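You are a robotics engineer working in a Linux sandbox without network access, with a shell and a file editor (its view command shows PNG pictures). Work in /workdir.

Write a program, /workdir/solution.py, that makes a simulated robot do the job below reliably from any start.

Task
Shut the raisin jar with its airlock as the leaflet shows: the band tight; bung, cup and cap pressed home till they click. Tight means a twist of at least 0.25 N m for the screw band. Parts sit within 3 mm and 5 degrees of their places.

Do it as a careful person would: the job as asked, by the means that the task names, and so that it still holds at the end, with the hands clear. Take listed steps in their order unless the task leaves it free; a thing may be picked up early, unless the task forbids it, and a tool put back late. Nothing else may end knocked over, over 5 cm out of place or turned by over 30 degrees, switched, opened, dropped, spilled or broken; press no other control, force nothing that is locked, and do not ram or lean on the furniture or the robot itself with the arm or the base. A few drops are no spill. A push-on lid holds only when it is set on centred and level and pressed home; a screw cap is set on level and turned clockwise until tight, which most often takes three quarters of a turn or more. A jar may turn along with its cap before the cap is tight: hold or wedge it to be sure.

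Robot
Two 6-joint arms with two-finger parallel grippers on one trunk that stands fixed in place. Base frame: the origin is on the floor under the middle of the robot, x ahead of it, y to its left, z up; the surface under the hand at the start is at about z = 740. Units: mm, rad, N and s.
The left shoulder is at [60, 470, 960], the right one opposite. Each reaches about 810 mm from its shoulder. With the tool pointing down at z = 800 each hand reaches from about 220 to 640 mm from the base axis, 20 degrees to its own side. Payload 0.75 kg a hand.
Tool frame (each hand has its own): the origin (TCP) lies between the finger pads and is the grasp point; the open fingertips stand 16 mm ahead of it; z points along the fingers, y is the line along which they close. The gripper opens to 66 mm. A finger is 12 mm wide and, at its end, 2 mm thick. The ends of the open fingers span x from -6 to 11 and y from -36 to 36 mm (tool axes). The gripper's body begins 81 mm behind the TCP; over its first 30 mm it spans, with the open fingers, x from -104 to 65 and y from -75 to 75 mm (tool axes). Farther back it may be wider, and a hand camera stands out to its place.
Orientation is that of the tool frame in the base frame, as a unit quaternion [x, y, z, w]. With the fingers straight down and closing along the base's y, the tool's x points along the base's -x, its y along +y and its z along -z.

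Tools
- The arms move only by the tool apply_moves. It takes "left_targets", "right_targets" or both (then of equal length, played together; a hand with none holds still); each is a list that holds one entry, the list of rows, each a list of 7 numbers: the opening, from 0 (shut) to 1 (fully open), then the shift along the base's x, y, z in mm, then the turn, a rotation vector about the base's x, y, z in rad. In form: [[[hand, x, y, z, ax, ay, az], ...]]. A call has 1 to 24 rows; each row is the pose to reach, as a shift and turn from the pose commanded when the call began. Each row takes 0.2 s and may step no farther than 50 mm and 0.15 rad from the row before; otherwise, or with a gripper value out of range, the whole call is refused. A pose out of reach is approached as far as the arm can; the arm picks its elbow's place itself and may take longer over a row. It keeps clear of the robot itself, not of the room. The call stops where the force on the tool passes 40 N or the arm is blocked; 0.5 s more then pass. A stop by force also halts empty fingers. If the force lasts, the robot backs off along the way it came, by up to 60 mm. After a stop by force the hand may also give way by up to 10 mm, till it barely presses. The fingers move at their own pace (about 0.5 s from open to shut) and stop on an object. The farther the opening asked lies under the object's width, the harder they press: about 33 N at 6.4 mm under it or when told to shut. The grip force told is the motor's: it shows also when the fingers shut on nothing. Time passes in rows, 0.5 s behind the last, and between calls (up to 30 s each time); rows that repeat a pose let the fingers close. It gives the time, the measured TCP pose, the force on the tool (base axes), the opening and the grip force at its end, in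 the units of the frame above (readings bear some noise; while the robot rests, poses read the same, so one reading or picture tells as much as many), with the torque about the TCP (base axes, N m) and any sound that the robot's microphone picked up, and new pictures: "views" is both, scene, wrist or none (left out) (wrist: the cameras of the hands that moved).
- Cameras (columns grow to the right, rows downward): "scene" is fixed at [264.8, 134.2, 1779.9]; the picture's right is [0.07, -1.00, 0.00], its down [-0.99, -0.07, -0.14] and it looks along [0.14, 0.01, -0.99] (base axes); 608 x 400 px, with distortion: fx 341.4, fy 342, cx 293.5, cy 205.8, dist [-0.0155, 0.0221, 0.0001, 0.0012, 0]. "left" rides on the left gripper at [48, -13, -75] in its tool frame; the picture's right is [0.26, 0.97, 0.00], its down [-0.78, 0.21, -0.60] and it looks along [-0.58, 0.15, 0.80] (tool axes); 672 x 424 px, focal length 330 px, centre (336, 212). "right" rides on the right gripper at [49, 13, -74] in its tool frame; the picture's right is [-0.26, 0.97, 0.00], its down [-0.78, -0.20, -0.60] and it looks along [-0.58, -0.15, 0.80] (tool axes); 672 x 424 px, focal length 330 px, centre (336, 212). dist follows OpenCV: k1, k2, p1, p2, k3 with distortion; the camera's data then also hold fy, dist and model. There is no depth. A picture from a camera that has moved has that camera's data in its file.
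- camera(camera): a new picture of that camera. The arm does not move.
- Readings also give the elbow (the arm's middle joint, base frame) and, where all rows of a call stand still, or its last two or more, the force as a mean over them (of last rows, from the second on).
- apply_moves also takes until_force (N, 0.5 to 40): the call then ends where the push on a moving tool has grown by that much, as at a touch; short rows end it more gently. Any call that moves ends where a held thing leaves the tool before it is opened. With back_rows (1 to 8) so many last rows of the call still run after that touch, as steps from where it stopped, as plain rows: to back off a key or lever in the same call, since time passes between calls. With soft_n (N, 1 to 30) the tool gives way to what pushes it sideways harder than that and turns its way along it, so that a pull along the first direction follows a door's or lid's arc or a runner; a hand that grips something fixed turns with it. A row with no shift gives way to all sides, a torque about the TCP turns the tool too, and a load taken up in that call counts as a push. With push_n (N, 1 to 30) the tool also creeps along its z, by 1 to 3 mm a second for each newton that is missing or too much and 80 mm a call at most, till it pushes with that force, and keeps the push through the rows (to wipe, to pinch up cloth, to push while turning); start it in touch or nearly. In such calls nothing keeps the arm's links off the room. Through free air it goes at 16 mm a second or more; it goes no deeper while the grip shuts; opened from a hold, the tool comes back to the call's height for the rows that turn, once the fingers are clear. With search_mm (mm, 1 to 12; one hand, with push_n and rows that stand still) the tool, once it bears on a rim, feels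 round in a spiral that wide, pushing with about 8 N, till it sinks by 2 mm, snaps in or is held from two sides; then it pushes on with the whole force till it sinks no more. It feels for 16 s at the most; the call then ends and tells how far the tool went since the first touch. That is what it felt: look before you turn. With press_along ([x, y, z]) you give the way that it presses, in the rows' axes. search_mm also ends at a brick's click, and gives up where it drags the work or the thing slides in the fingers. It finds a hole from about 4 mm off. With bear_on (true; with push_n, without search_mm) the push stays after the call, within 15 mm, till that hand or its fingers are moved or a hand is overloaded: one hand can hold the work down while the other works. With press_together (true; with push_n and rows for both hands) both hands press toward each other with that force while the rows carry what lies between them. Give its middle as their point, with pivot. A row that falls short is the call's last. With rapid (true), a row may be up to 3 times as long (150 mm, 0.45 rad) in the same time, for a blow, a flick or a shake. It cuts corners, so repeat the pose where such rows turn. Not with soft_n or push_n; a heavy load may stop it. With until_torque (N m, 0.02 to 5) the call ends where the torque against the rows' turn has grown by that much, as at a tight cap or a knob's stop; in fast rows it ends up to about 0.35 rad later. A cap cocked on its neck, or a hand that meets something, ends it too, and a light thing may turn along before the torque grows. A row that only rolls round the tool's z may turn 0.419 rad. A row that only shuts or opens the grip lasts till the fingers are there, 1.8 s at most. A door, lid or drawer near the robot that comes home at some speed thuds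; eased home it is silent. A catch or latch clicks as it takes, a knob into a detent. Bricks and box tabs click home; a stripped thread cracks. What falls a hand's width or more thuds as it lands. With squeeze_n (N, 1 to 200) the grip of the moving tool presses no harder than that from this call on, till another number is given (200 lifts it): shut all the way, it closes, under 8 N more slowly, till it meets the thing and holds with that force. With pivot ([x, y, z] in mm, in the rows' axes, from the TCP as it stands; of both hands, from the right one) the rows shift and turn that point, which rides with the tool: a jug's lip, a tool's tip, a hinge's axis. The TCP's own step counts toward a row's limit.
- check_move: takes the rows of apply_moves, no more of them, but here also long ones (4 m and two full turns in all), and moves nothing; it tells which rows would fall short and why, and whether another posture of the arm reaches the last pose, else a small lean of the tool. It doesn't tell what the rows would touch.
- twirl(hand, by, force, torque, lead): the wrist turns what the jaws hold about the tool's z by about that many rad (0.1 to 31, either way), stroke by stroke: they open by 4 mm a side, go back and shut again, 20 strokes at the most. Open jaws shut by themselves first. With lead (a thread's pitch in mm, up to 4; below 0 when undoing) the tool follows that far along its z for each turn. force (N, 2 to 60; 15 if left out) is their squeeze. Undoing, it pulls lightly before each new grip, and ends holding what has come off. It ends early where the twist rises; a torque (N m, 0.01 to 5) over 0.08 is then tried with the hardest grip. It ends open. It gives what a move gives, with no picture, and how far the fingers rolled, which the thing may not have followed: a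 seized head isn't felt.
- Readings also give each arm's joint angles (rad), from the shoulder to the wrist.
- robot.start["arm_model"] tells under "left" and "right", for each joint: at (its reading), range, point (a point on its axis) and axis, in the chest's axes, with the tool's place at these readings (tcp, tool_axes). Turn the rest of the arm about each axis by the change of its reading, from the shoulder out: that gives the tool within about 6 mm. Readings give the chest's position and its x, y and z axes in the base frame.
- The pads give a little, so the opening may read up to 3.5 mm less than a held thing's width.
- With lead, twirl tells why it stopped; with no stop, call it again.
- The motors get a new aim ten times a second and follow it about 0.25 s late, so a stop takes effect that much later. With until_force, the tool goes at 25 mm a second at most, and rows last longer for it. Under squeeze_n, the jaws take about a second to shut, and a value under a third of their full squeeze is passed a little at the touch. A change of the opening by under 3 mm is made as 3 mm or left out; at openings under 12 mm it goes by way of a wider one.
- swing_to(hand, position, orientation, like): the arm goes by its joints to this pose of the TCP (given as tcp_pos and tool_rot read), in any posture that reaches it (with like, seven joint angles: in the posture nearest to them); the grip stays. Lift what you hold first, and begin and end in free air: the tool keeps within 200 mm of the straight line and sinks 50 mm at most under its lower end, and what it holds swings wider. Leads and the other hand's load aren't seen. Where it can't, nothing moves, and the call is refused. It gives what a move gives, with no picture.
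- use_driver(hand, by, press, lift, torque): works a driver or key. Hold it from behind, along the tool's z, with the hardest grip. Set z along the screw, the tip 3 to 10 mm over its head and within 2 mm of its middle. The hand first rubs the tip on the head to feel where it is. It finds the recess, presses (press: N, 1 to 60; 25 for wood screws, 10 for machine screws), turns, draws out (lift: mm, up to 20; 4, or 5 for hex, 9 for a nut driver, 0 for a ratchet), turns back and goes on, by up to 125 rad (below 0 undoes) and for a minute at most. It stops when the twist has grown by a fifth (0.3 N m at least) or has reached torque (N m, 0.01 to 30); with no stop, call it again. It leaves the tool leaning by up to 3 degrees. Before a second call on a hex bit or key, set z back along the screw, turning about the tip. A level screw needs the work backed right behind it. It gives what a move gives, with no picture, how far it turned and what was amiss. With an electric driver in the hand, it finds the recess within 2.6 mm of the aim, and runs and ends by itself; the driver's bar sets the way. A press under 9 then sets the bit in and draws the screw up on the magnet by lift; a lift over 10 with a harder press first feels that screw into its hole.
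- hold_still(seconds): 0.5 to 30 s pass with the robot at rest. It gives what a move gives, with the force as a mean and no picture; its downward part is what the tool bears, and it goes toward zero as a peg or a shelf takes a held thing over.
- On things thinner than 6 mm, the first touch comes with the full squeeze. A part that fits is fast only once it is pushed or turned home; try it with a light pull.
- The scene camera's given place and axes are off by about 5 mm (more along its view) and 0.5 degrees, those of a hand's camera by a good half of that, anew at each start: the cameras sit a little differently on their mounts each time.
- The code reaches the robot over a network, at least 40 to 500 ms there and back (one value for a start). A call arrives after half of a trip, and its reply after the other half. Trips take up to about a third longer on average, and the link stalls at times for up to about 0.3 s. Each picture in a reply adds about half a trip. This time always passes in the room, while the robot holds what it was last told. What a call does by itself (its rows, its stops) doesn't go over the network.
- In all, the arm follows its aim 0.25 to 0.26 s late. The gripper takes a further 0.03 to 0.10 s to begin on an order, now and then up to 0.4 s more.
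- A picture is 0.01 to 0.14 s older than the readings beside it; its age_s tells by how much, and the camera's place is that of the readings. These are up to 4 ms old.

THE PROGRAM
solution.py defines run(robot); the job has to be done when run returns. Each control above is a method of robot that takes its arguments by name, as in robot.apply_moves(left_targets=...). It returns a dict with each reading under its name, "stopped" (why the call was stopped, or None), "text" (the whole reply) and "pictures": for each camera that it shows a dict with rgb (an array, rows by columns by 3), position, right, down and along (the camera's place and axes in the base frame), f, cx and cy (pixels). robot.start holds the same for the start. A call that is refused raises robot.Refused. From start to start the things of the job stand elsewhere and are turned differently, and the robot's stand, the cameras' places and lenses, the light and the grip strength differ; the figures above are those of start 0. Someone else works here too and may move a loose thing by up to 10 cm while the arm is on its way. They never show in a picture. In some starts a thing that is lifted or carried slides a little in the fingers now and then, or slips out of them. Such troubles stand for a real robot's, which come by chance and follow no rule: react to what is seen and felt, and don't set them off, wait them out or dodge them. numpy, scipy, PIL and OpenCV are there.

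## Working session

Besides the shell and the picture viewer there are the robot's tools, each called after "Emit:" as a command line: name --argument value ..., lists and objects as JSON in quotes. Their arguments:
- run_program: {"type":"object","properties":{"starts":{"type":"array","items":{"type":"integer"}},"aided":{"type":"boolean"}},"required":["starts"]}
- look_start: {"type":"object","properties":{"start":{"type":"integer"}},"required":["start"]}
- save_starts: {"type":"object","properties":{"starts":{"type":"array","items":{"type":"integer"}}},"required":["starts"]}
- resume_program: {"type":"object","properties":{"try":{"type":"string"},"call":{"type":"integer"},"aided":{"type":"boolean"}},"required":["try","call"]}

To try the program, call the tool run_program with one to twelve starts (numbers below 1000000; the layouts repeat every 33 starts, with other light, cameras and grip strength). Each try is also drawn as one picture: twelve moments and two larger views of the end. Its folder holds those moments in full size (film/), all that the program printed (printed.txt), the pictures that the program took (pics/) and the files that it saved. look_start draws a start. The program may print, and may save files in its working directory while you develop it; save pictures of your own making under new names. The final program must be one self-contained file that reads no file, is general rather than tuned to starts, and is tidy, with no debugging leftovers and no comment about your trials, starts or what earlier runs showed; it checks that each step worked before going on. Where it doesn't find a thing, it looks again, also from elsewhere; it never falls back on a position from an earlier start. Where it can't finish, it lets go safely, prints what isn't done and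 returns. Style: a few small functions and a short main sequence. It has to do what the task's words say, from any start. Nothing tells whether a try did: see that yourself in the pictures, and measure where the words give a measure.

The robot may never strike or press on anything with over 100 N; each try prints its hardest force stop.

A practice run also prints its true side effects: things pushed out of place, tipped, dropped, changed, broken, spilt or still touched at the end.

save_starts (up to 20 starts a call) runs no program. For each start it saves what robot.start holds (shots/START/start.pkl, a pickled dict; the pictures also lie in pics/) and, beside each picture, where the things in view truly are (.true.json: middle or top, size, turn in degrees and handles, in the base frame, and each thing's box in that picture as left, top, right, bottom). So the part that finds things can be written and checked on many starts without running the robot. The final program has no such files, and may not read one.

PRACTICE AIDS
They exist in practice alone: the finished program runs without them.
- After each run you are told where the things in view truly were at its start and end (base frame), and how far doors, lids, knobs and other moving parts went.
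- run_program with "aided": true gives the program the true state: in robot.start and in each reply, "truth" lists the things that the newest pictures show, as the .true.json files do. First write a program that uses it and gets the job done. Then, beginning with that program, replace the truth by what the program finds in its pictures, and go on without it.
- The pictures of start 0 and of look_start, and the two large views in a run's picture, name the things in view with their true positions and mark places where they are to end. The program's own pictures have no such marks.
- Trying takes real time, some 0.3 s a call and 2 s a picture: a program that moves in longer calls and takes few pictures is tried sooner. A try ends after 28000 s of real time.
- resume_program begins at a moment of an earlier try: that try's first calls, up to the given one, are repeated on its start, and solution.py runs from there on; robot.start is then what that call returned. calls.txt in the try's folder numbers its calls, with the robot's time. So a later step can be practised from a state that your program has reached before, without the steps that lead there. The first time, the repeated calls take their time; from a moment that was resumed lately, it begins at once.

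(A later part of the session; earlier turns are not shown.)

```bash
cd /workdir && cat build.sh && wc -l src/*.py && cat src/a_motion.py src/b_parts.py
```

```text
#!/bin/bash
# build.sh final | dev | resume RUN CALL
cd /workdir; cat src/[a-z]_*.py > tmp/clean.py; cp tmp/clean.py solution.py
[ "$1" = final ] && exit
[ -f src/zz.py ] && cat src/zz.py >> solution.py
R=None; [ "$1" = resume ] && R="('$2', $3)"
cat >> solution.py <<F


import sys; sys.path.insert(0, '/workdir')
import harness
_run = run
def run(robot): harness.drive(globals(), _run, robot, $R)
F
  166 src/a_motion.py
   38 src/b_parts.py
   53 src/c_view.py
   57 src/d_find.py
  131 src/e_fit.py
   79 src/f_hand.py
   77 src/g_plan.py
  172 src/h_bench.py
  310 src/i_grasp.py
  379 src/j_steps.py
 1462 total
from collections import namedtuple
from copy import copy
from functools import cached_property
from heapq import heappop, heappush

import cv2
import numpy as np
from scipy.linalg import block_diag
from scipy.spatial import cKDTree
from scipy.spatial.transform import Rotation as Rot

UP = np.array([0., 0, 1])
TABLE = 740.
SHOULDER = {'left': np.array([60., 470, 960]), 'right': np.array([60., -470, 960])}
UPPER, FORE, HAND = np.hypot(60, 300), 300., 200.
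JAWS = 66.


class Setback(Exception):
    """A step didn't work, and has to be begun again."""


def unit(v):
    v = np.asarray(v, float)
    return v / np.maximum(np.linalg.norm(v, axis=-1, keepdims=True), 1e-9)


def turn(vector):
    return Rot.from_rotvec(vector).as_matrix()


def rotvec(R):
    return Rot.from_matrix(R).as_rotvec()


def rz(a):
    c, s = np.cos(a), np.sin(a)
    return np.array([[c, -s, 0], [s, c, 0], [0, 0, 1]])


def ry(a):
    c, s = np.cos(a), np.sin(a)
    return np.array([[c, 0, s], [0, 1, 0], [-s, 0, c]])


def between(a, b):
    """The shortest rotation that takes direction a to direction b."""
    return turn(unit(np.cross(a, b)) * np.arccos(np.clip(a @ b, -1, 1)))


def tool_rot(heading, tilt=0.):
    """Fingers down, leaning out along the heading by tilt, with the camera behind them."""
    return rz(heading) @ ry(np.pi - tilt)


def bearing(side, p):
    return np.arctan2(p[1] - SHOULDER[side][1], p[0] - SHOULDER[side][0])


def fk(side, q):
    fore = rz(q[0]) @ ry(q[1] + q[2])
    R = fore @ rz(q[3]) @ ry(q[4]) @ rz(q[5])
    return SHOULDER[side] + UPPER * (rz(q[0]) @ ry(q[1]))[:, 2] + FORE * fore[:, 2] + HAND * R[:, 2], R


def ik(side, p, R):
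    w = p - HAND * R[:, 2] - SHOULDER[side]
    bend = np.arccos(np.clip((w @ w - UPPER ** 2 - FORE ** 2) / (2 * UPPER * FORE), -1, 1))
    waist = np.arctan2(w[1], w[0])
    lift = np.arctan2(np.hypot(w[0], w[1]), w[2]) - np.arctan2(FORE * np.sin(bend), UPPER + FORE * np.cos(bend))
    M = (rz(waist) @ ry(lift + bend)).T @ R
    s = 1 if M[0, 2] >= 0 else -1
    return np.array([waist, lift, bend, np.arctan2(s * M[1, 2], s * M[0, 2]),
                     s * np.arccos(np.clip(M[2, 2], -1, 1)), np.arctan2(s * M[2, 1], -s * M[2, 0])])


def jacobian(side, p, R):
    """How each joint (columns) shifts and turns the tool in this pose."""
    q = ik(side, p, R)
    p, R = fk(side, q)
    return np.array([np.r_[p1 - p, rotvec(R1 @ R.T)] for p1, R1 in (fk(side, q + 1e-4 * e) for e in np.eye(6))]).T * 1e4


class Arm:
    """One arm. `pos` and `rot` are read from it, `aim` is the pose it was last told to take."""
    RUN_UP = np.array([.018, .038, .025, .022, -.022, .022])
    USUAL_LAG = np.array([-.005, .008, .006, -.003, .003, -.003])
    STIFFNESS = np.array([150e3, 216e3, 200e3, 60e3, 89e3, 20e3])

    def __init__(self, robot, side):
        self.robot, self.side, self.opening, self.lag, self.clicked = robot, side, 1., self.USUAL_LAG, False
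        self.mirror = -1 if side == 'left' else 1
        self.note(robot.start)
        self.aim, self.adrift, self.settled = (self.pos, self.rot), True, self.pos

    def note(self, reply):
        self.pos = np.array(reply[self.side + '_tcp_pos'])
        self.rot = Rot.from_quat(reply[self.side + '_tool_rot']).as_matrix()
        self.width = reply[self.side + '_gripper_width']
        self.twist = -self.rot[:, 2] @ reply[self.side + '_torque']
        self.clicked |= any(sound in str(reply.get('heard')) for sound in ('snap', 'click'))
        return reply

    def play(self, poses, **how):
        p0, R0 = self.aim
        rows = [[self.opening, *map(float, p - p0), *map(float, rotvec(R @ R0.T))] for p, R in poses]
        reply = self.note(self.robot.apply_moves(**{self.side + '_targets': [rows]}, **how))
        if np.linalg.norm(self.pos - poses[-1][0]) > 60:
            reply['stopped'] = reply['stopped'] or 'the arm fell short'
        self.aim = (self.pos, self.rot) if reply['stopped'] else poses[-1]
        self.adrift = self.adrift or bool(reply['stopped'])
        return reply

    def follow(self, poses, step=40.):
        path = [self.aim]
        for p, R in poses:
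            p0, R0 = path[-1]
            swing = rotvec(R @ R0.T)
            n = int(max(np.linalg.norm(p - p0) / step, np.linalg.norm(swing) / .14)) + 1
            path += [(p0 + (p - p0) * i / n, turn(swing * i / n) @ R0) for i in range(1, n + 1)]
        for i in range(1, len(path), 24):
            if why := self.play(path[i:i + 24])['stopped']:
                raise Setback(why.split(';')[0])

    def shift(self, by, step=12.):
        self.follow([(self.aim[0] + by, self.aim[1])], step)

    def advance(self, by, give=4.5):
        """Move so far in short steps, or till the hand falls behind its aim by `give` mm, as at a touch. Gives the way left."""
        goal, way, lead = self.pos + by, unit(by), self.aim[0] - self.pos
        while True:
            left, lag = (goal - self.pos) @ way, (self.aim[0] - self.pos - lead) @ way
            if left < .8:
                return 0.
            if lag > give:
                self.shift((1 - lag) * way)
                return left
            self.shift(min(left, give + 1.5 - lag) * way + .5 * (goal - self.pos - left * way), 3.5)

    def jaws(self, width, **how):
        self.opening = float(np.clip(width / JAWS, 0, 1))
        self.play([self.aim], **how)

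    def swing(self, p, R):
        q = ik(self.side, p, R) * [self.mirror, 1, 1, self.mirror, 1, self.mirror] + np.array([0, -1, 1, 0, 0, 0]) * np.arctan2(60, 300)
        reply = self.note(self.robot.swing_to(hand=self.side, position=p.tolist(), orientation=Rot.from_matrix(R).as_quat().tolist(), like=np.insert(q, 2, 0).tolist()))
        self.aim, self.adrift = (self.pos, self.rot) if reply['stopped'] else (p, R), bool(reply['stopped'])
        if reply['stopped']:
            raise Setback(reply['stopped'].split(';')[0])

    def settle(self, p, R, within=.8, tries=3):
        """Come down to a pose with every joint running the same way each time, so that its friction cancels."""
        for _ in range(tries):
            q = ik(self.side, p, R) - self.lag
            if self.adrift:
                self.swing(*fk(self.side, q - self.RUN_UP))
            self.follow([fk(self.side, q - share * self.RUN_UP) for share in (1, 1, .6, .3, .1, 0)])
            lag = np.clip(ik(self.side, self.pos, self.rot) - q, self.USUAL_LAG - .03, self.USUAL_LAG + .03)
            self.lag = self.lag + (lag - self.lag) * (.5 if np.linalg.norm(p - self.settled) < 25 else .9)
            self.settled = p
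            if np.linalg.norm((p - self.pos) * [1, 1, .3]) < within:
                break

    def pressing(self, p, R, force):
        """The aim with which the soft joints push with this force when the tool is held at p, R."""
        return fk(self.side, ik(self.side, p, R) + force @ jacobian(self.side, p, R)[:3] / self.STIFFNESS)


Pose = namedtuple('Pose', 'pos axis quality', defaults=(UP, 0.))
Shape = namedtuple('Shape', 'tubes rings domes', defaults=([], []))
Part = namedtuple('Part', 'radius height colour patches tubes seat gloss', defaults=([], 0., .25))
PARTS = {
    'jar': Part(40, 100, (-.64, .02, .09), [(28, 80), (30, 40)]),
    'weight': Part(21, 23, (-.12, -.32, .12), [(8, 11), (16, 10)], [(0, 20.8, .5, 10.4), (0, 7.8, 11, 22.5)], 92),
    'seal': Part(27, 9, (-.29, .41, -.3), [(23, 8)], [(19.4, 22.1, .7, 6), (19.1, 26.7, 6, 9.3)], 112),
    'disc': Part(27, 14, (.18, -.08, .16), [(17, 9), (23, 8)], [(8.6, 18.5, .6, 6), (8, 26.9, 6.1, 9.1), (9.1, 13, 9.2, 21.1)], 115),
    'band': Part(31, 21, (-.3, .06, -.36), [(25.5, 20), (27, 12)], [(28, 30.4, -.3, 18), (19.8, 30.1, 17.8, 21)], 106.5, .42),
    'bung': Part(13, 19, (-.87, -.07, .17), [(8, 15), (5, 8)], [(4.3, 7.7, 1.2, 10.5), (5.5, 12.9, 10.7, 19.3)], 126.5),
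    'cup': Part(44, 28, (.04, -.125, .2), [(9, 16)], [(0, 4.1, 1.2, 15), (0, 7.4, 15, 22), (0, 15.9, 28.2, 50.1), (13.4, 15.9, 51, 76)], 131),
    'bell': Part(10, 30, (-.28, -.66, .55), [(5, 24), (5, 10)], [(0, 9.6, .4, 29.5)], 173),
    'cap': Part(19.5, 12, (-.5, .78, .13), [(6, 11), (14, 9)], [(0, 19.2, .3, 11.8)], 198.5),
    'block': Part(24, 20, (-.5, .16, -.05), [(10, 20), (19, 12)], [(4.1, 23.9, .4, 20)])}
RESTS = dict(weight=(0, 90, 138, 180), seal=(0, 180), disc=(0, 140, 180), band=(0, 90, 180), bung=(0, 62, 180), cup=(90,),
             bell=(0, 90, 180), cap=(0, 90, 180), jar=(0,), block=(0,))
GLASS = [[(40.3, 40), (40.4, 84), (38, 90.5), (34.2, 98.3)], [(37.4, 40), (37.6, 83), (31, 96.5)]]


def moved_up(pose, by):
    return Pose(pose.pos + by * pose.axis, pose.axis)


def off_axis(pose, other):
    return np.linalg.norm(np.cross(pose.pos - other.pos, other.axis))


def part_shape(name):
    return Shape(PARTS[name].tubes)


def jar_shape(mounted):
    """The jar with the parts that are on it."""
    tubes = [(ri, ro, lo + PARTS[n].seat, hi + PARTS[n].seat) for n in mounted if n not in ('weight', 'bell') for ri, ro, lo, hi in PARTS[n].tubes]
    mouth, raisins = [(23.2, 118, 1.9)], [(12.9, 92, np.pi), (15.8, 91.5, np.pi)]
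    return Shape(tubes, [] if tubes else mouth if mounted else mouth + raisins, GLASS)
```

```bash
cd /workdir && cat src/c_view.py src/d_find.py src/e_fit.py src/f_hand.py
```

```text
class View:
    """One picture and the camera that took it."""

    def __init__(self, picture):
        self.rgb, self.f, self.mid = picture['rgb'], picture['f'], np.array([picture['cx'], picture['cy']]) - .5
        if 'dist' in picture:
            lens = [np.array([[self.f, 0, self.mid[0]], [0, fy, self.mid[1]], [0, 0, 1]]) for fy in (picture['fy'], self.f)]
            self.rgb = cv2.undistort(self.rgb, lens[0], np.array(picture['dist']), None, lens[1])
        self.axes = Rot.from_matrix([picture['right'], picture['down'], picture['along']]).as_matrix()
        self.eye = np.array(picture['position'])
        self.log = cv2.GaussianBlur(np.log(self.rgb.astype(np.float32) + 20), (0, 0), .8)
        self.open = np.zeros(self.rgb.shape[:2], np.uint8)
        self.open[4:-4, 4:-4] = 1
        self.solids = []

    @cached_property
    def edge_maps(self):
        """How clear an edge lies at each open pixel, for twelve directions across it."""
        gx, gy = cv2.Sobel(self.log, -1, 1, 0, scale=1 / 8), cv2.Sobel(self.log, -1, 0, 1, scale=1 / 8)
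        c, s = (cv2.GaussianBlur(g.sum(2), (0, 0), .8) for g in (gx * gx - gy * gy, 2 * gx * gy))
        e = np.sqrt(np.maximum([c * np.float32(np.cos(a)) + s * np.float32(np.sin(a)) for a in np.arange(12) * np.pi / 6], 0))
        return e / (e + .03) * self.open

    def project(self, P):
        q = (P - self.eye) @ self.axes.T
        return q[..., :2] / np.maximum(q[..., 2:], 1) * self.f + self.mid

    def ray(self, pixel):
        return unit(np.r_[(pixel - self.mid) / self.f, 1] @ self.axes)

    def at(self, image, pixels):
        u = np.clip(np.rint(pixels), 0, np.array(image.shape[1::-1]) - 1).astype(int)
        return image[u[..., 1], u[..., 0]]

    def cover(self, P):
        hull = cv2.convexHull(np.int32(self.project(P)))
        cv2.fillConvexPoly(self.open, hull, 0)
        cv2.polylines(self.open, [hull], True, 0, 7)

    def tint(self, places):
        """Work out each pixel's brightness, redness and blueness against the table's, as it shows at these places."""
        pixels = self.project(places)
        seen = self.at(self.open, pixels) > 0
        d = self.log - np.median(self.at(self.log, pixels)[seen] if seen.sum() > 20 else self.log[self.open > 0], 0)
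        self.tints = np.dstack([d.mean(2), d[..., 0] - d[..., 1], d[..., 2] - d[..., 1]])
        return self


def table_grid(xs, ys, step):
    x, y = np.meshgrid(np.arange(*xs, step), np.arange(*ys, step))
    return np.stack([x, y, np.full(x.shape, TABLE)], -1).reshape(-1, 3)


def circle(r, z=0., n=16):
    a = np.linspace(0, 2 * np.pi, n, endpoint=False)
    return np.c_[r * np.cos(a), r * np.sin(a), np.full(n, z)]


def ring(pose, r, z):
    """A circle round a thing's axis."""
    return pose.pos + circle(r, z) @ between(UP, pose.axis).T


def likeness(tints, colour, gloss, loose=1.):
    """How well tints match a colour whose brightness varies by `gloss`."""
    spread = np.r_[gloss, loose * (.04 + .17 * np.abs(colour[1:]) + .05 * np.hypot(*colour[1:]))]
    return np.exp(-.5 * (((tints - colour) / spread) ** 2).sum(-1))


def bare(tints):
    """How much each pixel looks like the bare table, lit or in shade."""
    return likeness(tints, np.zeros(3), .5)


def shows(view, name, pose):
    """Whether the top of a part in this pose has the part's colour. The cup has none."""
    inner, outer, _, top = PARTS[name].tubes[-1]
    pixels = view.project(ring(pose, (inner + outer) / 2, top))
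    return name == 'cup' or likeness(view.at(view.tints, pixels), PARTS[name].colour, .6, 1.7) @ view.at(view.open, pixels) > .5 * view.at(view.open, pixels).sum()


def spot(view, part, places, weights, on_jar=False):
    """Which of these places on the table looks most like the part: (score, its middle's place, its stem's heading)."""
    cup = part is PARTS['cup']
    like, table = likeness(view.tints, part.colour, part.gloss) * view.open, np.where(view.open, bare(view.tints), .5)
    seen = lambda image, offsets: view.at(image, view.project(places[:, None] + offsets)).mean(1)
    inside, best = np.vstack([circle(r, z) for r, z in part.patches]), (0., places[0], 0.)
    weights = weights * seen(view.open, [UP * part.height / 2])
    likely = np.argsort(-weights * seen(like, inside) * (1 - seen(like, circle(part.radius + 12, part.height / 2, 8))) ** 2)[:3000]
    places, weights = places[likely], weights[likely]
    if on_jar:
        dark = likeness(view.tints, PARTS['jar'].colour, .3, 1.6)
        weights = weights * (1 - seen(table, circle(33, 70))) * np.minimum(1, 2.5 * seen(dark, circle(35, 70)))
    rays = unit(places - view.eye)
    for heading in np.radians(np.arange(0, 360, 12)) if cup else [0.]:
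        rings = [circle(part.radius + gap) for gap in (3.5, 8)]
        if cup:
            inside, rings = CUP_INSIDE @ rz(heading).T, [(CUP_AROUND * grow) @ rz(heading).T for grow in (1, 1.2)]
        away = rays @ unit(rings[0]).T
        near, far = (ring + UP * (part.height * (unit(rays * [1, 1, 0]) @ unit(ring).T > .1) + 3 * away)[..., None] for ring in rings)
        score = weights * seen(like, inside) * (1 - seen(like, near)) ** 2 * (1 - seen(like, far)) * (.1 + seen(table, far))
        if score.max() > best[0]:
            best = score.max(), places[score.argmax()], heading
    return best


CUP_INSIDE = np.array([(x, y, 16) for x in (-19, -8, 8, 19) for y in (-11, 0, 11)] + [(x, 0, 16) for x in (29, 35, 41, 47)])
CUP_AROUND = np.array([(x, s * y, 0) for x, y in ((-28, 5), (-28, 13), (-19, 20), (-4, 20), (9, 20), (22, 20), (35, 13), (46, 10), (57, 3)) for s in (-1, 1)])


def hidden(P, eye, tubes, pose, grow=-.15):
    """Which points the tubes hide from the eye."""
    z0, dz = (eye - pose.pos) @ pose.axis, (P - eye) @ pose.axis + 1e-9
    a, d = eye - pose.pos - z0 * pose.axis, P - eye - dz[:, None] * pose.axis
    nearest, out = -(d @ a) / ((d * d).sum(1) + 1e-9), np.zeros(len(P), bool)
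    radius = lambda t: np.linalg.norm(a + d * t[:, None], axis=1)
    for inner, outer, low, high in tubes:
        t0, t1 = np.sort([(low - grow - z0) / dz, (high + grow - z0) / dz], 0)
        t0, t1 = np.maximum(t0, 0), np.minimum(t1, 1)
        out |= (t0 < t1) & (radius(np.clip(nearest, t0, t1)) < outer + grow) & (np.maximum(radius(t0), radius(t1)) > inner - grow)
    return out


def outline(view, shape, pose, gap=1.6):
    """The points of a round thing's edges that the camera sees, and the edges' directions there."""
    height = (view.eye - pose.pos) @ pose.axis
    near = view.eye - pose.pos - height * pose.axis
    distance, near = np.linalg.norm(near), unit(near)
    across, P, T = np.cross(pose.axis, near), [], []

    def add(r, z, a, upright=False):
        r, z, a = (v[:, None] for v in np.broadcast_arrays(r, z, a))
        P.append(pose.pos + z * pose.axis + r * (np.cos(a) * near + np.sin(a) * across))
        T.append(pose.axis + 0 * a if upright else np.cos(a) * across - np.sin(a) * near)

    for r, z, span in shape.rings + [(r, z, np.pi) for ri, ro, lo, hi in shape.tubes for r, z in ((ro, hi), (ro, lo), (ri, hi if height > lo else lo))]:
        add(r, z, np.linspace(-span, span, int(2 * span * r / gap), endpoint=False))
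    for r, lo, hi in [tube[1:] for tube in shape.tubes] + [(*dome[0], dome[1][1]) for dome in shape.domes]:
        for side in (1, -1) if distance > 1.2 * r else ():
            add(r, np.arange(lo + gap, hi - gap / 2, 1.5 * gap), side * np.arccos(r / distance), True)
    for dome in map(np.array, shape.domes):
        a = np.linspace(-np.pi, np.pi, int(240 / gap))
        i = ((dome[:, :1] - distance * np.cos(a)) / (height - dome[:, 1:])).argmax(0)
        add(*dome[i[i > 0]].T, a[i > 0])
    P, T = np.vstack(P), np.vstack(T)
    keep = ~hidden(P, view.eye, shape.tubes, pose) & (view.at(view.open, view.project(P)) > 0)
    for tubes, other in view.solids:
        keep &= ~hidden(P, view.eye, tubes, other, 1.)
    return P[keep], T[keep]


def normals(view, P, T):
    u = view.project(P)
    return u, unit(view.project(P + .05 * T) - u) @ [[0, 1], [-1, 0]]


def lattice(steps, spread):
    """The points of a lattice with these steps (rows) that lie within twice the spread (rows), and how far out each lies."""
    n = (2 * np.linalg.norm(spread @ np.linalg.inv(steps), axis=0)).astype(int)
    points = np.stack(np.meshgrid(*(np.arange(-k, k + 1) for k in n)), -1).reshape(-1, 3) @ steps
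    out = ((points @ np.linalg.inv(spread)) ** 2).sum(1) / 4
    return points[out <= 1], out[out <= 1]


def search(view, P, T, guess, shifts, tilts):
    """The few poses near the guess that lay its edge points best on the picture's edges."""
    n, middle = normals(view, P, T)[1], P.mean(0)
    maps, (rows, columns) = view.edge_maps.ravel(), view.open.shape
    way = np.rint(np.arctan2(n[:, 1], n[:, 0]) * 12 / np.pi).astype(np.int32) % 12
    step = 2 * np.linalg.norm(middle - view.eye) / view.f
    shifts, far = lattice(np.diag([step, step, 4 * step]) @ between(UP, unit(view.eye - middle)).T, shifts)
    tilts, steep = lattice(np.diag([.035, .035, 9]) @ between(UP, guess.axis).T, tilts)
    moved, scores = np.float32(shifts @ view.axes.T).T[..., None], []
    for tilt, cost in zip(tilts, steep):
        x, y, z = np.float32((middle + (P - middle) @ turn(tilt).T - view.eye) @ view.axes.T).T[:, None] + moved
        u, v = (np.clip(w * view.f / z + float(mid + .5), 0, size - 1).astype(np.int32) for w, mid, size in zip((x, y), view.mid, (columns, rows)))
        scores.append(maps[(way * rows + v) * columns + u].mean(1) - .015 * (far + cost))
    scores, poses = np.array(scores), []
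    while len(poses) < 6 and scores.max() > 0:
        i, j = np.unravel_index(scores.argmax(), scores.shape)
        poses.append(Pose(middle + shifts[j] + turn(tilts[i]) @ (guess.pos - middle), turn(tilts[i]) @ guess.axis))
        scores[np.ix_(np.linalg.norm(tilts - tilts[i], axis=1) < .055, np.linalg.norm(shifts - shifts[j], axis=1) < 3.5)] = 0
    return poses


def nearest_edge(view, u, n, reach):
    """How far along each normal the nearest clear edge lies, and how clear it is."""
    along = np.arange(-2 * reach - 1, 2 * reach + 1.1, .5)
    at = np.float32(u[:, None] + n[:, None] * along[:, None])
    colours = cv2.remap(view.log, at[..., 0], at[..., 1], cv2.INTER_LINEAR, borderMode=cv2.BORDER_REPLICATE)
    e, along = np.linalg.norm(colours[:, 2:] - colours[:, :-2], axis=2), along[2:-2]
    a, b, c = e[:, :-2], e[:, 1:-1], e[:, 2:]
    i = (((b >= a) & (b >= c)) * b / (b + .05) * np.exp(-.5 * (along / reach) ** 2)).argmax(1)
    a, b, c = (v[np.arange(len(u)), i] for v in (a, b, c))
    return along[i] + .25 * np.clip((a - c) / (a - 2 * b + c - 1e-9), -1, 1), b * b / (b * b + .03 ** 2)


def refine(view, edges, pose, guess, lever, prior):
    """Draw the edges onto the picture's. The pose's quality is the share that fits, less what it strays from the guess."""
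    for window in (3, 2.5, 2, 2, 1.5, 1.5, 1.2, 1.2):
        P, T = edges(pose)
        if len(P) < 15:
            return guess._replace(quality=0.)
        (u, n), middle = normals(view, P, T), pose.pos + lever * pose.axis
        d, clear = nearest_edge(view, u, n, window)
        moves = [*np.eye(3), *(np.cross(e, P - middle) for e in np.eye(3))]
        J = np.array([((view.project(P + 1e-3 * m) - u) * n).sum(1) * 1e3 for m in moves]).T
        back, x = np.r_[guess.pos + lever * guess.axis - middle, np.cross(pose.axis, guess.axis)], np.zeros(6)
        for _ in range(4):
            w = clear * view.at(view.open, u) / (1 + ((d - J @ x) * 2.5 / window) ** 2) ** 2
            x = np.linalg.solve(J.T @ (J * w[:, None]) + prior, J.T @ (w * d) + prior @ back)
        axis = turn(x[3:]) @ pose.axis
        pose = Pose(middle + x[:3] - lever * axis, axis, (w.sum() - .15 * back @ prior @ back) / max(len(P), 55))
    return pose


def align(view, edges, guess, off, lean, frame=np.eye(3)):
    """Fit a thing's edges(pose) to the picture. The guess is good to `off` mm along and `lean` rad about the frame's axes."""
    P, T = edges(guess)
    if len(P) < 15:
        return guess._replace(quality=0.)
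    shifts, tilts = (frame * off).T, (frame * lean).T
    prior = 7 * np.linalg.inv(block_diag(shifts.T @ shifts, tilts.T @ tilts))
    starts = search(view, P[::len(P) // 130 + 1], T[::len(P) // 130 + 1], guess, shifts, tilts)
    lever = (P.mean(0) - guess.pos) @ guess.axis
    return max((refine(view, edges, pose, guess, lever, prior) for pose in starts + [guess]), key=lambda pose: pose.quality)


def fit(view, shape, guess, off, lean, frame=np.eye(3)):
    return align(view, lambda pose: outline(view, shape, pose), guess, off, lean, frame)


def fit_wider(view, shape, guess, bounds, enough, frame=np.eye(3)):
    """Fit within ever wider bounds (off, lean) till the fit is good enough."""
    best = fit(view, shape, guess, *bounds[0], frame)
    for off, lean in bounds[1:]:
        if best.quality < enough and (pose := fit(view, shape, guess, off, lean, frame)).quality > best.quality + .03:
            best = pose
    return best


FINGER = np.array([[7.5, 0, 16], [-2.2, 0, 16], [7.5, 2.6, 16], [-28.9, 7.3, -60], [23.3, 34.2, -60], [23.3, 7.3, -60], [-28.9, 34.2, -60]])


class Hand(Arm):
    """An arm with its camera. `bias` tells how far its six joints sit off their readings, and the table's things off their places."""
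    SPREAD = np.array([.01, .008, .012, .03, .025, .03, 10, 10, 3])
    DRIFT = np.r_[.17 * SPREAD[:6], 0, 0, 0]

    def __init__(self, robot, side):
        super().__init__(robot, side)
        view = View(robot.start['pictures'][side])
        self.mount = self.rot.T @ (view.eye - self.pos), view.axes @ self.rot
        self.askew, self.bias, self.unsure, self.held = np.zeros(3), np.zeros(9), np.diag(self.SPREAD ** 2), None
        self.rest = self.aside(.35, 256)

    def aside(self, angle, reach):
        """A pose high over the table, with the arm turned outward by this angle."""
        return SHOULDER[self.side] + rz(-angle * self.mirror) @ [reach, 0, 80], tool_rot(-angle * self.mirror, .3)

    def levers(self, point, p, R):
        """How the bias shifts and turns a thing at this point in the readings, with the tool at p, R."""
        J = jacobian(self.side, p, R)
        return np.c_[np.r_[J[:3] + np.cross(J[3:].T, point - p).T, J[3:]], np.eye(6, 3)]

    def told(self, p, R):
        """The pose that the tool has to be told for it to be truly at p, R."""
        off = self.levers(p, p, R) @ self.bias
        return p + off[:3], turn(off[3:]) @ R

    def expect(self, pose, way=1):
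        """How a thing will show from where the hand is now; or, the other way, where a thing that shows so is on the table."""
        off = way * self.levers(pose.pos, self.pos, self.rot) @ self.bias
        return Pose(pose.pos + off[:3], turn(off[3:]) @ pose.axis)

    @property
    def up(self):
        return self.expect(Pose(self.pos)).axis

    def learn(self, seen, known, along, off, lean):
        """Correct the bias from how a thing shows, as a Kalman filter. Its point so far along its axis is known to `off`, the axis to `lean`."""
        point = known.pos + along * known.axis
        J = self.levers(point, self.pos, self.rot)[:5]
        error = np.r_[seen.pos + along * seen.axis - point, np.cross(known.axis, seen.axis)[:2]] - J @ self.bias
        self.unsure += np.diag(self.DRIFT ** 2)
        spread = J @ self.unsure @ J.T + np.diag(np.square([off, off, off / 2, lean, lean]))
        gain = self.unsure @ J.T @ np.linalg.inv(spread) / max(1, error @ np.linalg.solve(spread, error) / 12)
        self.bias += gain @ error
        self.unsure -= gain @ J @ self.unsure

    def fingers(self):
        return [((FINGER + [0, self.width / 2, 0]) * [1, s, 1]) @ self.rot.T + self.pos for s in (1, -1)]

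    def look(self, fingers=False):
        view = View(self.robot.camera(camera=self.side)['pictures'][self.side])
        self.rot = view.axes.T @ self.mount[1]
        self.pos = view.eye - self.rot @ self.mount[0]
        view.eye = view.eye + self.rot @ self.askew
        for finger in [] if fingers else self.fingers():
            view.cover(finger)
        return view

    def calibrate(self):
        """See from the fingers' edges how far the camera sits off its given place."""
        view = self.look(fingers=True)
        lines = [(f[a], f[b], t) for f in self.fingers() for a, b, ts in (
            (0, 1, np.linspace(.2, .8, 10)), (1, 3, np.linspace(.03, .675, 30)), (2, 4, np.linspace(.025, .3, 20))) for t in ts]
        P, T = np.array([a + (b - a) * t for a, b, t in lines]), unit([b - a for a, b, t in lines])
        found = align(view, lambda pose: (P + pose.pos - self.pos, T), Pose(self.pos), 6, 1e-5)
        if found.quality > .4:
            self.askew = self.askew + self.rot.T @ (self.pos - found.pos)
        return found.quality > .4

    def local(self, pose):
        return pose._replace(pos=self.rot.T @ (pose.pos - self.pos), axis=self.rot.T @ pose.axis)

    def world(self, pose):
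        return pose._replace(pos=self.pos + self.rot @ pose.pos, axis=self.rot @ pose.axis)
```

```bash
cd /workdir && cat src/g_plan.py src/h_bench.py
```

```text
def box(x0, x1, y0, y1, z0, z1):
    axes = [np.linspace(a, b, int((b - a) / 16) + 2) for a, b in ((x0, x1), (y0, y1), (z0, z1))]
    P = np.stack(np.meshgrid(*axes), -1).reshape(-1, 3)
    return P[((P == P.min(0)) | (P == P.max(0))).any(1)]


BODY = np.vstack([box(-35, 35, -75, 75, -125, -76), box(-104, -35, -35, 35, -125, -80),
                  box(35, 70, -36, 36, -125, -68), box(-40, 40, -40, 40, -240, -125)])
FINGER_HULL = np.array([(x, y, z) for z, back, front, out in (
    (16, -2, 8, 2.6), (8, -5, 9, 6), (0, -8, 11, 9.3), (-10, -11, 13, 13.5), (-21, -15, 16, 18),
    (-41, -23, 34, 30), (-58, -25, 34, 36), (-76, -25, 34, 42)) for x in (back, (back + front) / 2, front) for y in (0, out)])


def reachable(side, p, R):
    q = ik(side, p, R)
    return q[2] > .36 and q[1] < 1.4 and abs(q[3]) < 1.45 and abs(q[4]) < 1.75 and (q[4] > .2 or q[4] * np.cos(q[3]) < -.3) and abs(q[5]) < 2.9


def elbow_of(side, p, R):
    q = ik(side, p, R)
    return SHOULDER[side] + UPPER * (rz(q[0]) @ ry(q[1]))[:, 2]


def clearance(side, p, R, width, posts):
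    """The least gap between the arm and the upright posts (x, y, radius, top), the table, or a leaflet leaning behind."""
    finger, body = FINGER_HULL + [0, width / 2, 0], BODY @ R.T + p
    P = np.vstack([finger @ R.T + p, (finger * [1, -1, 1]) @ R.T + p, body, np.linspace(p - HAND * R[:, 2], elbow_of(side, p, R), 12)])
    aside = np.hypot(P[:, :1] - posts[:, 0], P[:, 1:2] - posts[:, 1]) - posts[:, 2]
    gaps = np.maximum(aside, P[:, 2:] - posts[:, 3]).min(1)
    gaps[-12:] -= 45
    behind = max(580, p[0] + 25) + .72 * (body[:, 2] - TABLE) - body[:, 0]
    return min(gaps.min(), body[:, 2].min() - TABLE, behind.min() + 10)


def pose_cost(side, p, R, width, posts, above=30, least=3):
    """How awkward this tool pose is; infinite where it or the way down to it is out of reach or blocked."""
    if not (reachable(side, p, R) and reachable(side, p + UP * above, R)):
        return np.inf
    gap, q = clearance(side, p, R, width, posts), ik(side, p, R)
    return max(0, 16 - gap) ** 2 * .05 + .3 * abs(q[5]) + .5 * abs(q[3]) + 3 * max(0, .6 - q[2]) + 20 * max(0, q[1] - 1.25) if gap > least else np.inf


def raised(side, p, R, z=0., most=1.3):
    """The pose over p at height z or more, leaning outward as far as the arm's reach asks, or a wrist that is bent up."""
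    bent_up, across, p = ik(side, p, R)[4] < 0, rz(bearing(side, p))[:, 1], np.r_[p[:2], max(z, p[2])]
    for lean in np.arange(0, most, .05):
        q = ik(side, p, turn(-lean * across) @ R)
        if q[2] > .4 and q[1] < 1.39 and (not bent_up or q[4] * np.cos(q[3]) < -.2):
            return p, turn(-lean * across) @ R
    return p, R


def sweep(side, a, b):
    """Poses from a to b with the joints turning evenly."""
    qa, qb = ik(side, *a), ik(side, *b)
    n = int(np.max(abs(qb - qa) / [.06, .06, .1, .13, .13, .13])) + 1
    return [fk(side, q) for q in np.linspace(qa, qb, n + 1)]


def travel(hand, p, R, posts):
    """Go to a pose by the lowest way that passes well over everything. Only a swing gets the wrist bent the other way."""
    for z in np.arange(TABLE + 70, 1100, 25):
        path = sweep(hand.side, raised(hand.side, *hand.aim, z), raised(hand.side, p, R, z))
        if all(clearance(hand.side, *pose, JAWS, posts) > 55 for pose in path):
            break
    if hand.adrift:
        hand.follow(path[:1])
        hand.swing(*path[0])
    joints = np.array([ik(hand.side, *pose) for pose in path])
    if joints[0, 4] * joints[-1, 4] < 0:
        i = np.argmax(abs(joints[:, 4]) < .3)
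        hand.follow(path[:i + 1])
        hand.swing(*fk(hand.side, np.r_[joints[i, :4], .22 * np.sign(joints[-1, 4]), joints[i, 5]]))
        path = sweep(hand.side, hand.aim, path[-1])
    hand.follow(path + [(p + UP * 15, R)])


def middle(name):
    """How far along its axis a thing's middle lies."""
    return dict(cup=52, jar=100).get(name, PARTS[name].height / 2)


def centre(name, pose):
    return np.r_[(pose.pos + middle(name) * pose.axis)[:2], TABLE]


def apart(name, a, b):
    return np.linalg.norm(centre(name, a) - centre(name, b))


def tilt_of(axis):
    return np.arctan2(np.hypot(*axis[:2]), axis[2])


def heading_of(axis):
    return np.arctan2(axis[1], axis[0])


def touching(name, place, tilt, heading):
    """The pose of a part that touches the table, its middle over this place."""
    axis = rz(heading) @ ry(tilt) @ UP
    low = min([0] + [z * np.cos(tilt) - r * np.sin(tilt) for _, r, *ends in PARTS[name].tubes for z in ends])
    return Pose(place - middle(name) * axis * [1, 1, 0] - low * UP, axis)


def resting(name, place, axis):
    """The pose in which a part comes to rest that is let go with its axis so."""
    return touching(name, place, min(np.radians(RESTS[name]), key=lambda tilt: abs(tilt - tilt_of(axis))), heading_of(axis))


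def fallen(name, pose):
    return name != 'cup' and pose.axis[2] < .9


def top_of(mounted):
    """The height of the jar with these parts on it."""
    return max([118] + [PARTS[n].seat + PARTS[n].tubes[-1][3] for n in mounted])


def distance(side, places):
    return np.linalg.norm((places - SHOULDER[side])[..., :2], axis=-1)


def from_line(places, a, b):
    """How far places lie from the stretch between a and b."""
    t = np.clip(((places - a) * (b - a)).sum(-1) / (((b - a) ** 2).sum(-1) + 1e-9), 0, 1)
    return np.linalg.norm(places - a - t[..., None] * (b - a), axis=-1)


def hiding(side, p, R, eye):
    """How much of the table the arm hides from the eye in this pose."""
    joints = [SHOULDER[side], elbow_of(side, p, R), p - HAND * R[:, 2], p]
    arm = np.linspace(joints[:-1], joints[1:], 6).reshape(-1, 1, 3)
    return (from_line(arm, eye, table_grid((240, 680), (-340, 360), 40)).min(0) < 80).mean()


class Bench:
    """What is known of the table: where things lie, what is on the jar, and where the top is bare."""
    PLACES = table_grid((170, 780), (-420, 440), 3)
    CELLS = table_grid((130, 820), (-470, 490), 8)
    TRUNK = [176 - 1e5, 0, 1e5, 848]

    def __init__(self, robot):
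        self.robot, self.hands = robot, [Hand(robot, side) for side in SHOULDER]
        self.things, self.mounted, self.site, self.first, self.nudged, self.daring = {}, [], None, None, False, 0
        self.misses, self.tried, self.doubted, self.upset, self.lost = {name: [] for name in PARTS}, [], [], set(), set()

    @property
    def screwer(self):
        return min(self.hands, key=lambda hand: distance(hand.side, self.things['jar'].pos))

    @property
    def clicked(self):
        return any(hand.clicked for hand in self.hands)

    def park(self):
        for hand in self.hands:
            if np.linalg.norm(hand.pos - hand.rest[0]) > 40:
                travel(hand, *hand.rest, self.posts())
                hand.swing(*hand.rest)

    def survey(self):
        """Find everything that is still on the table. What else is seen there is clutter."""
        view = View(self.robot.camera(camera='scene')['pictures']['scene']).tint(table_grid((330, 620), (-200, 330), 6))
        self.first = self.first or view
        changed = cv2.dilate(np.uint8(cv2.blur(abs(view.tints - self.first.tints).max(2), (3, 3)) > .1), np.ones((5, 5)))
        taken = view.at(bare(view.tints) * view.open * (view.edge_maps.max(0) < .62), view.project(self.CELLS)) < .2
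        self.free = self.CELLS[~taken]
        for name in self.loose():
            self.stirred = view.at(changed | (view.open == 0), view.project(self.PLACES + UP * 8)) > 0
            self.notice(view, name)
            pose, top = self.things[name], top_of(self.mounted + self.doubted) if name == 'jar' else PARTS[name].height
            shade = view.eye + (centre(name, pose) + UP * top - view.eye) * (view.eye[2] - TABLE) / (view.eye[2] - TABLE - top)
            taken &= from_line(self.CELLS, centre(name, pose), shade) > PARTS[name].radius + 14
            if name == 'jar':
                view.cover(pose.pos + np.vstack([circle(26, 40), circle(28, 130), circle(14, top)]))
        self.clutter = self.CELLS[taken]

    def look(self, hand):
        """A picture from a hand, with its colours set against the bare table's."""
        view = hand.look()
        return view.tint(self.free[~hidden(self.free, view.eye, [(0, 55, 0, 130)], self.things['jar'])])

    def loose(self):
        return [name for name in PARTS if name not in self.mounted]

    def doubt(self, name):
        """A part that is twice not seen on the jar has to be looked for on the table again."""
        self.doubted.append(name)
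        if self.doubted.count(name) % 2 == 0:
            self.mounted.remove(name)
            self.upset.add(name)
            self.things[name] = self.things[name]._replace(quality=0)

    def supposing(self, mounted, **places):
        other = copy(self)
        other.things, other.mounted = {**self.things, **{name: Pose(place) for name, place in places.items()}}, mounted
        return other

    def seek(self, view, name, elsewhere):
        """Where a thing seems to be. Places count less where it wasn't and nothing has changed, where another thing is, or close looks have missed it."""
        looks, weights = [PARTS[name]], np.ones(len(self.PLACES))
        for other in set(self.loose()) & set(self.things):
            pose = self.things[other]
            away = np.linalg.norm(self.PLACES - centre(other, pose), axis=1)
            if other == name:
                weights[~self.stirred & (away > 25)] *= elsewhere
            else:
                weights[away < 10 + (16 if other == 'cup' else PARTS[other].radius)] *= 1 - .85 * min(pose.quality, 1)
        if len(self.misses[name]) > 1:
            weights *= cKDTree(self.misses[name]).query(self.PLACES, 2)[0][:, 1] > 18
        if name == 'jar':
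            lids = [PARTS[lid] for names in (self.mounted, self.doubted) for lid in [n for n in names if PARTS[n].seat < 120][-1:]]
            looks += [looks[0]._replace(colour=lid.colour, gloss=lid.gloss, patches=[(r, z + lid.seat) for r, z in lid.patches]) for lid in lids]
        score, place, heading = max((spot(view, look, self.PLACES, weights, name == 'jar') for look in looks), key=lambda find: find[0])
        return resting(name, place, -rz(heading)[:, 0] if name == 'cup' else UP)._replace(quality=min(score, 1))

    def notice(self, view, name):
        """Take a thing's place from the scene picture, unless it is better known from a hand, or it is hidden there now."""
        known, pose = self.things.get(name), self.seek(view, name, .5 if self.misses[name] else .2)
        exact = known and known.quality > 1 and apart(name, known, pose) < 28
        unseen = known and known.quality > .25 and pose.quality < .2 and not self.misses[name]
        if not (exact or unseen):
            self.things[name] = pose

    def stirred_at(self, name):
        return self.stirred[np.linalg.norm(self.PLACES - centre(name, self.things[name]), axis=1) < 8].any()

    def posts(self, but=None):
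        """What stands in the way, as upright posts (x, y, radius, top)."""
        rows, top = [], top_of(self.mounted)
        for name in set(self.loose()) & set(self.things) - {but}:
            pose = self.things[name]
            if name == 'jar':
                tiers = [(0, 41, 98), (0, 31, min(top, 133)), (0, 20, top)]
            else:
                tiers = [(10, 9, 24), (38, 17, 32), (64, 17, 32)] if name == 'cup' else [(middle(name), PARTS[name].radius, PARTS[name].tubes[-1][3])]
            rows += [[*(pose.pos + z * pose.axis)[:2], r, TABLE + h] for z, r, h in tiers]
        if but and not self.daring:
            near = np.linalg.norm(self.clutter - centre(but, self.things[but]), axis=1) < min(PARTS[but].radius + 45, 70)
            rows += [[x, y, 3, TABLE + 18] for x, y, _ in self.clutter[near]]
        return np.array(rows + [self.TRUNK])

    def room(self, places, ignore=()):
        """How far each place lies from the nearest thing on the table, but for those named."""
        gaps = [np.linalg.norm(places - centre(n, self.things[n]), axis=1) - PARTS[n].radius for n in self.loose() if n not in ignore]
        return np.min(gaps + [cKDTree(self.clutter).query(places)[0]], 0)
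```

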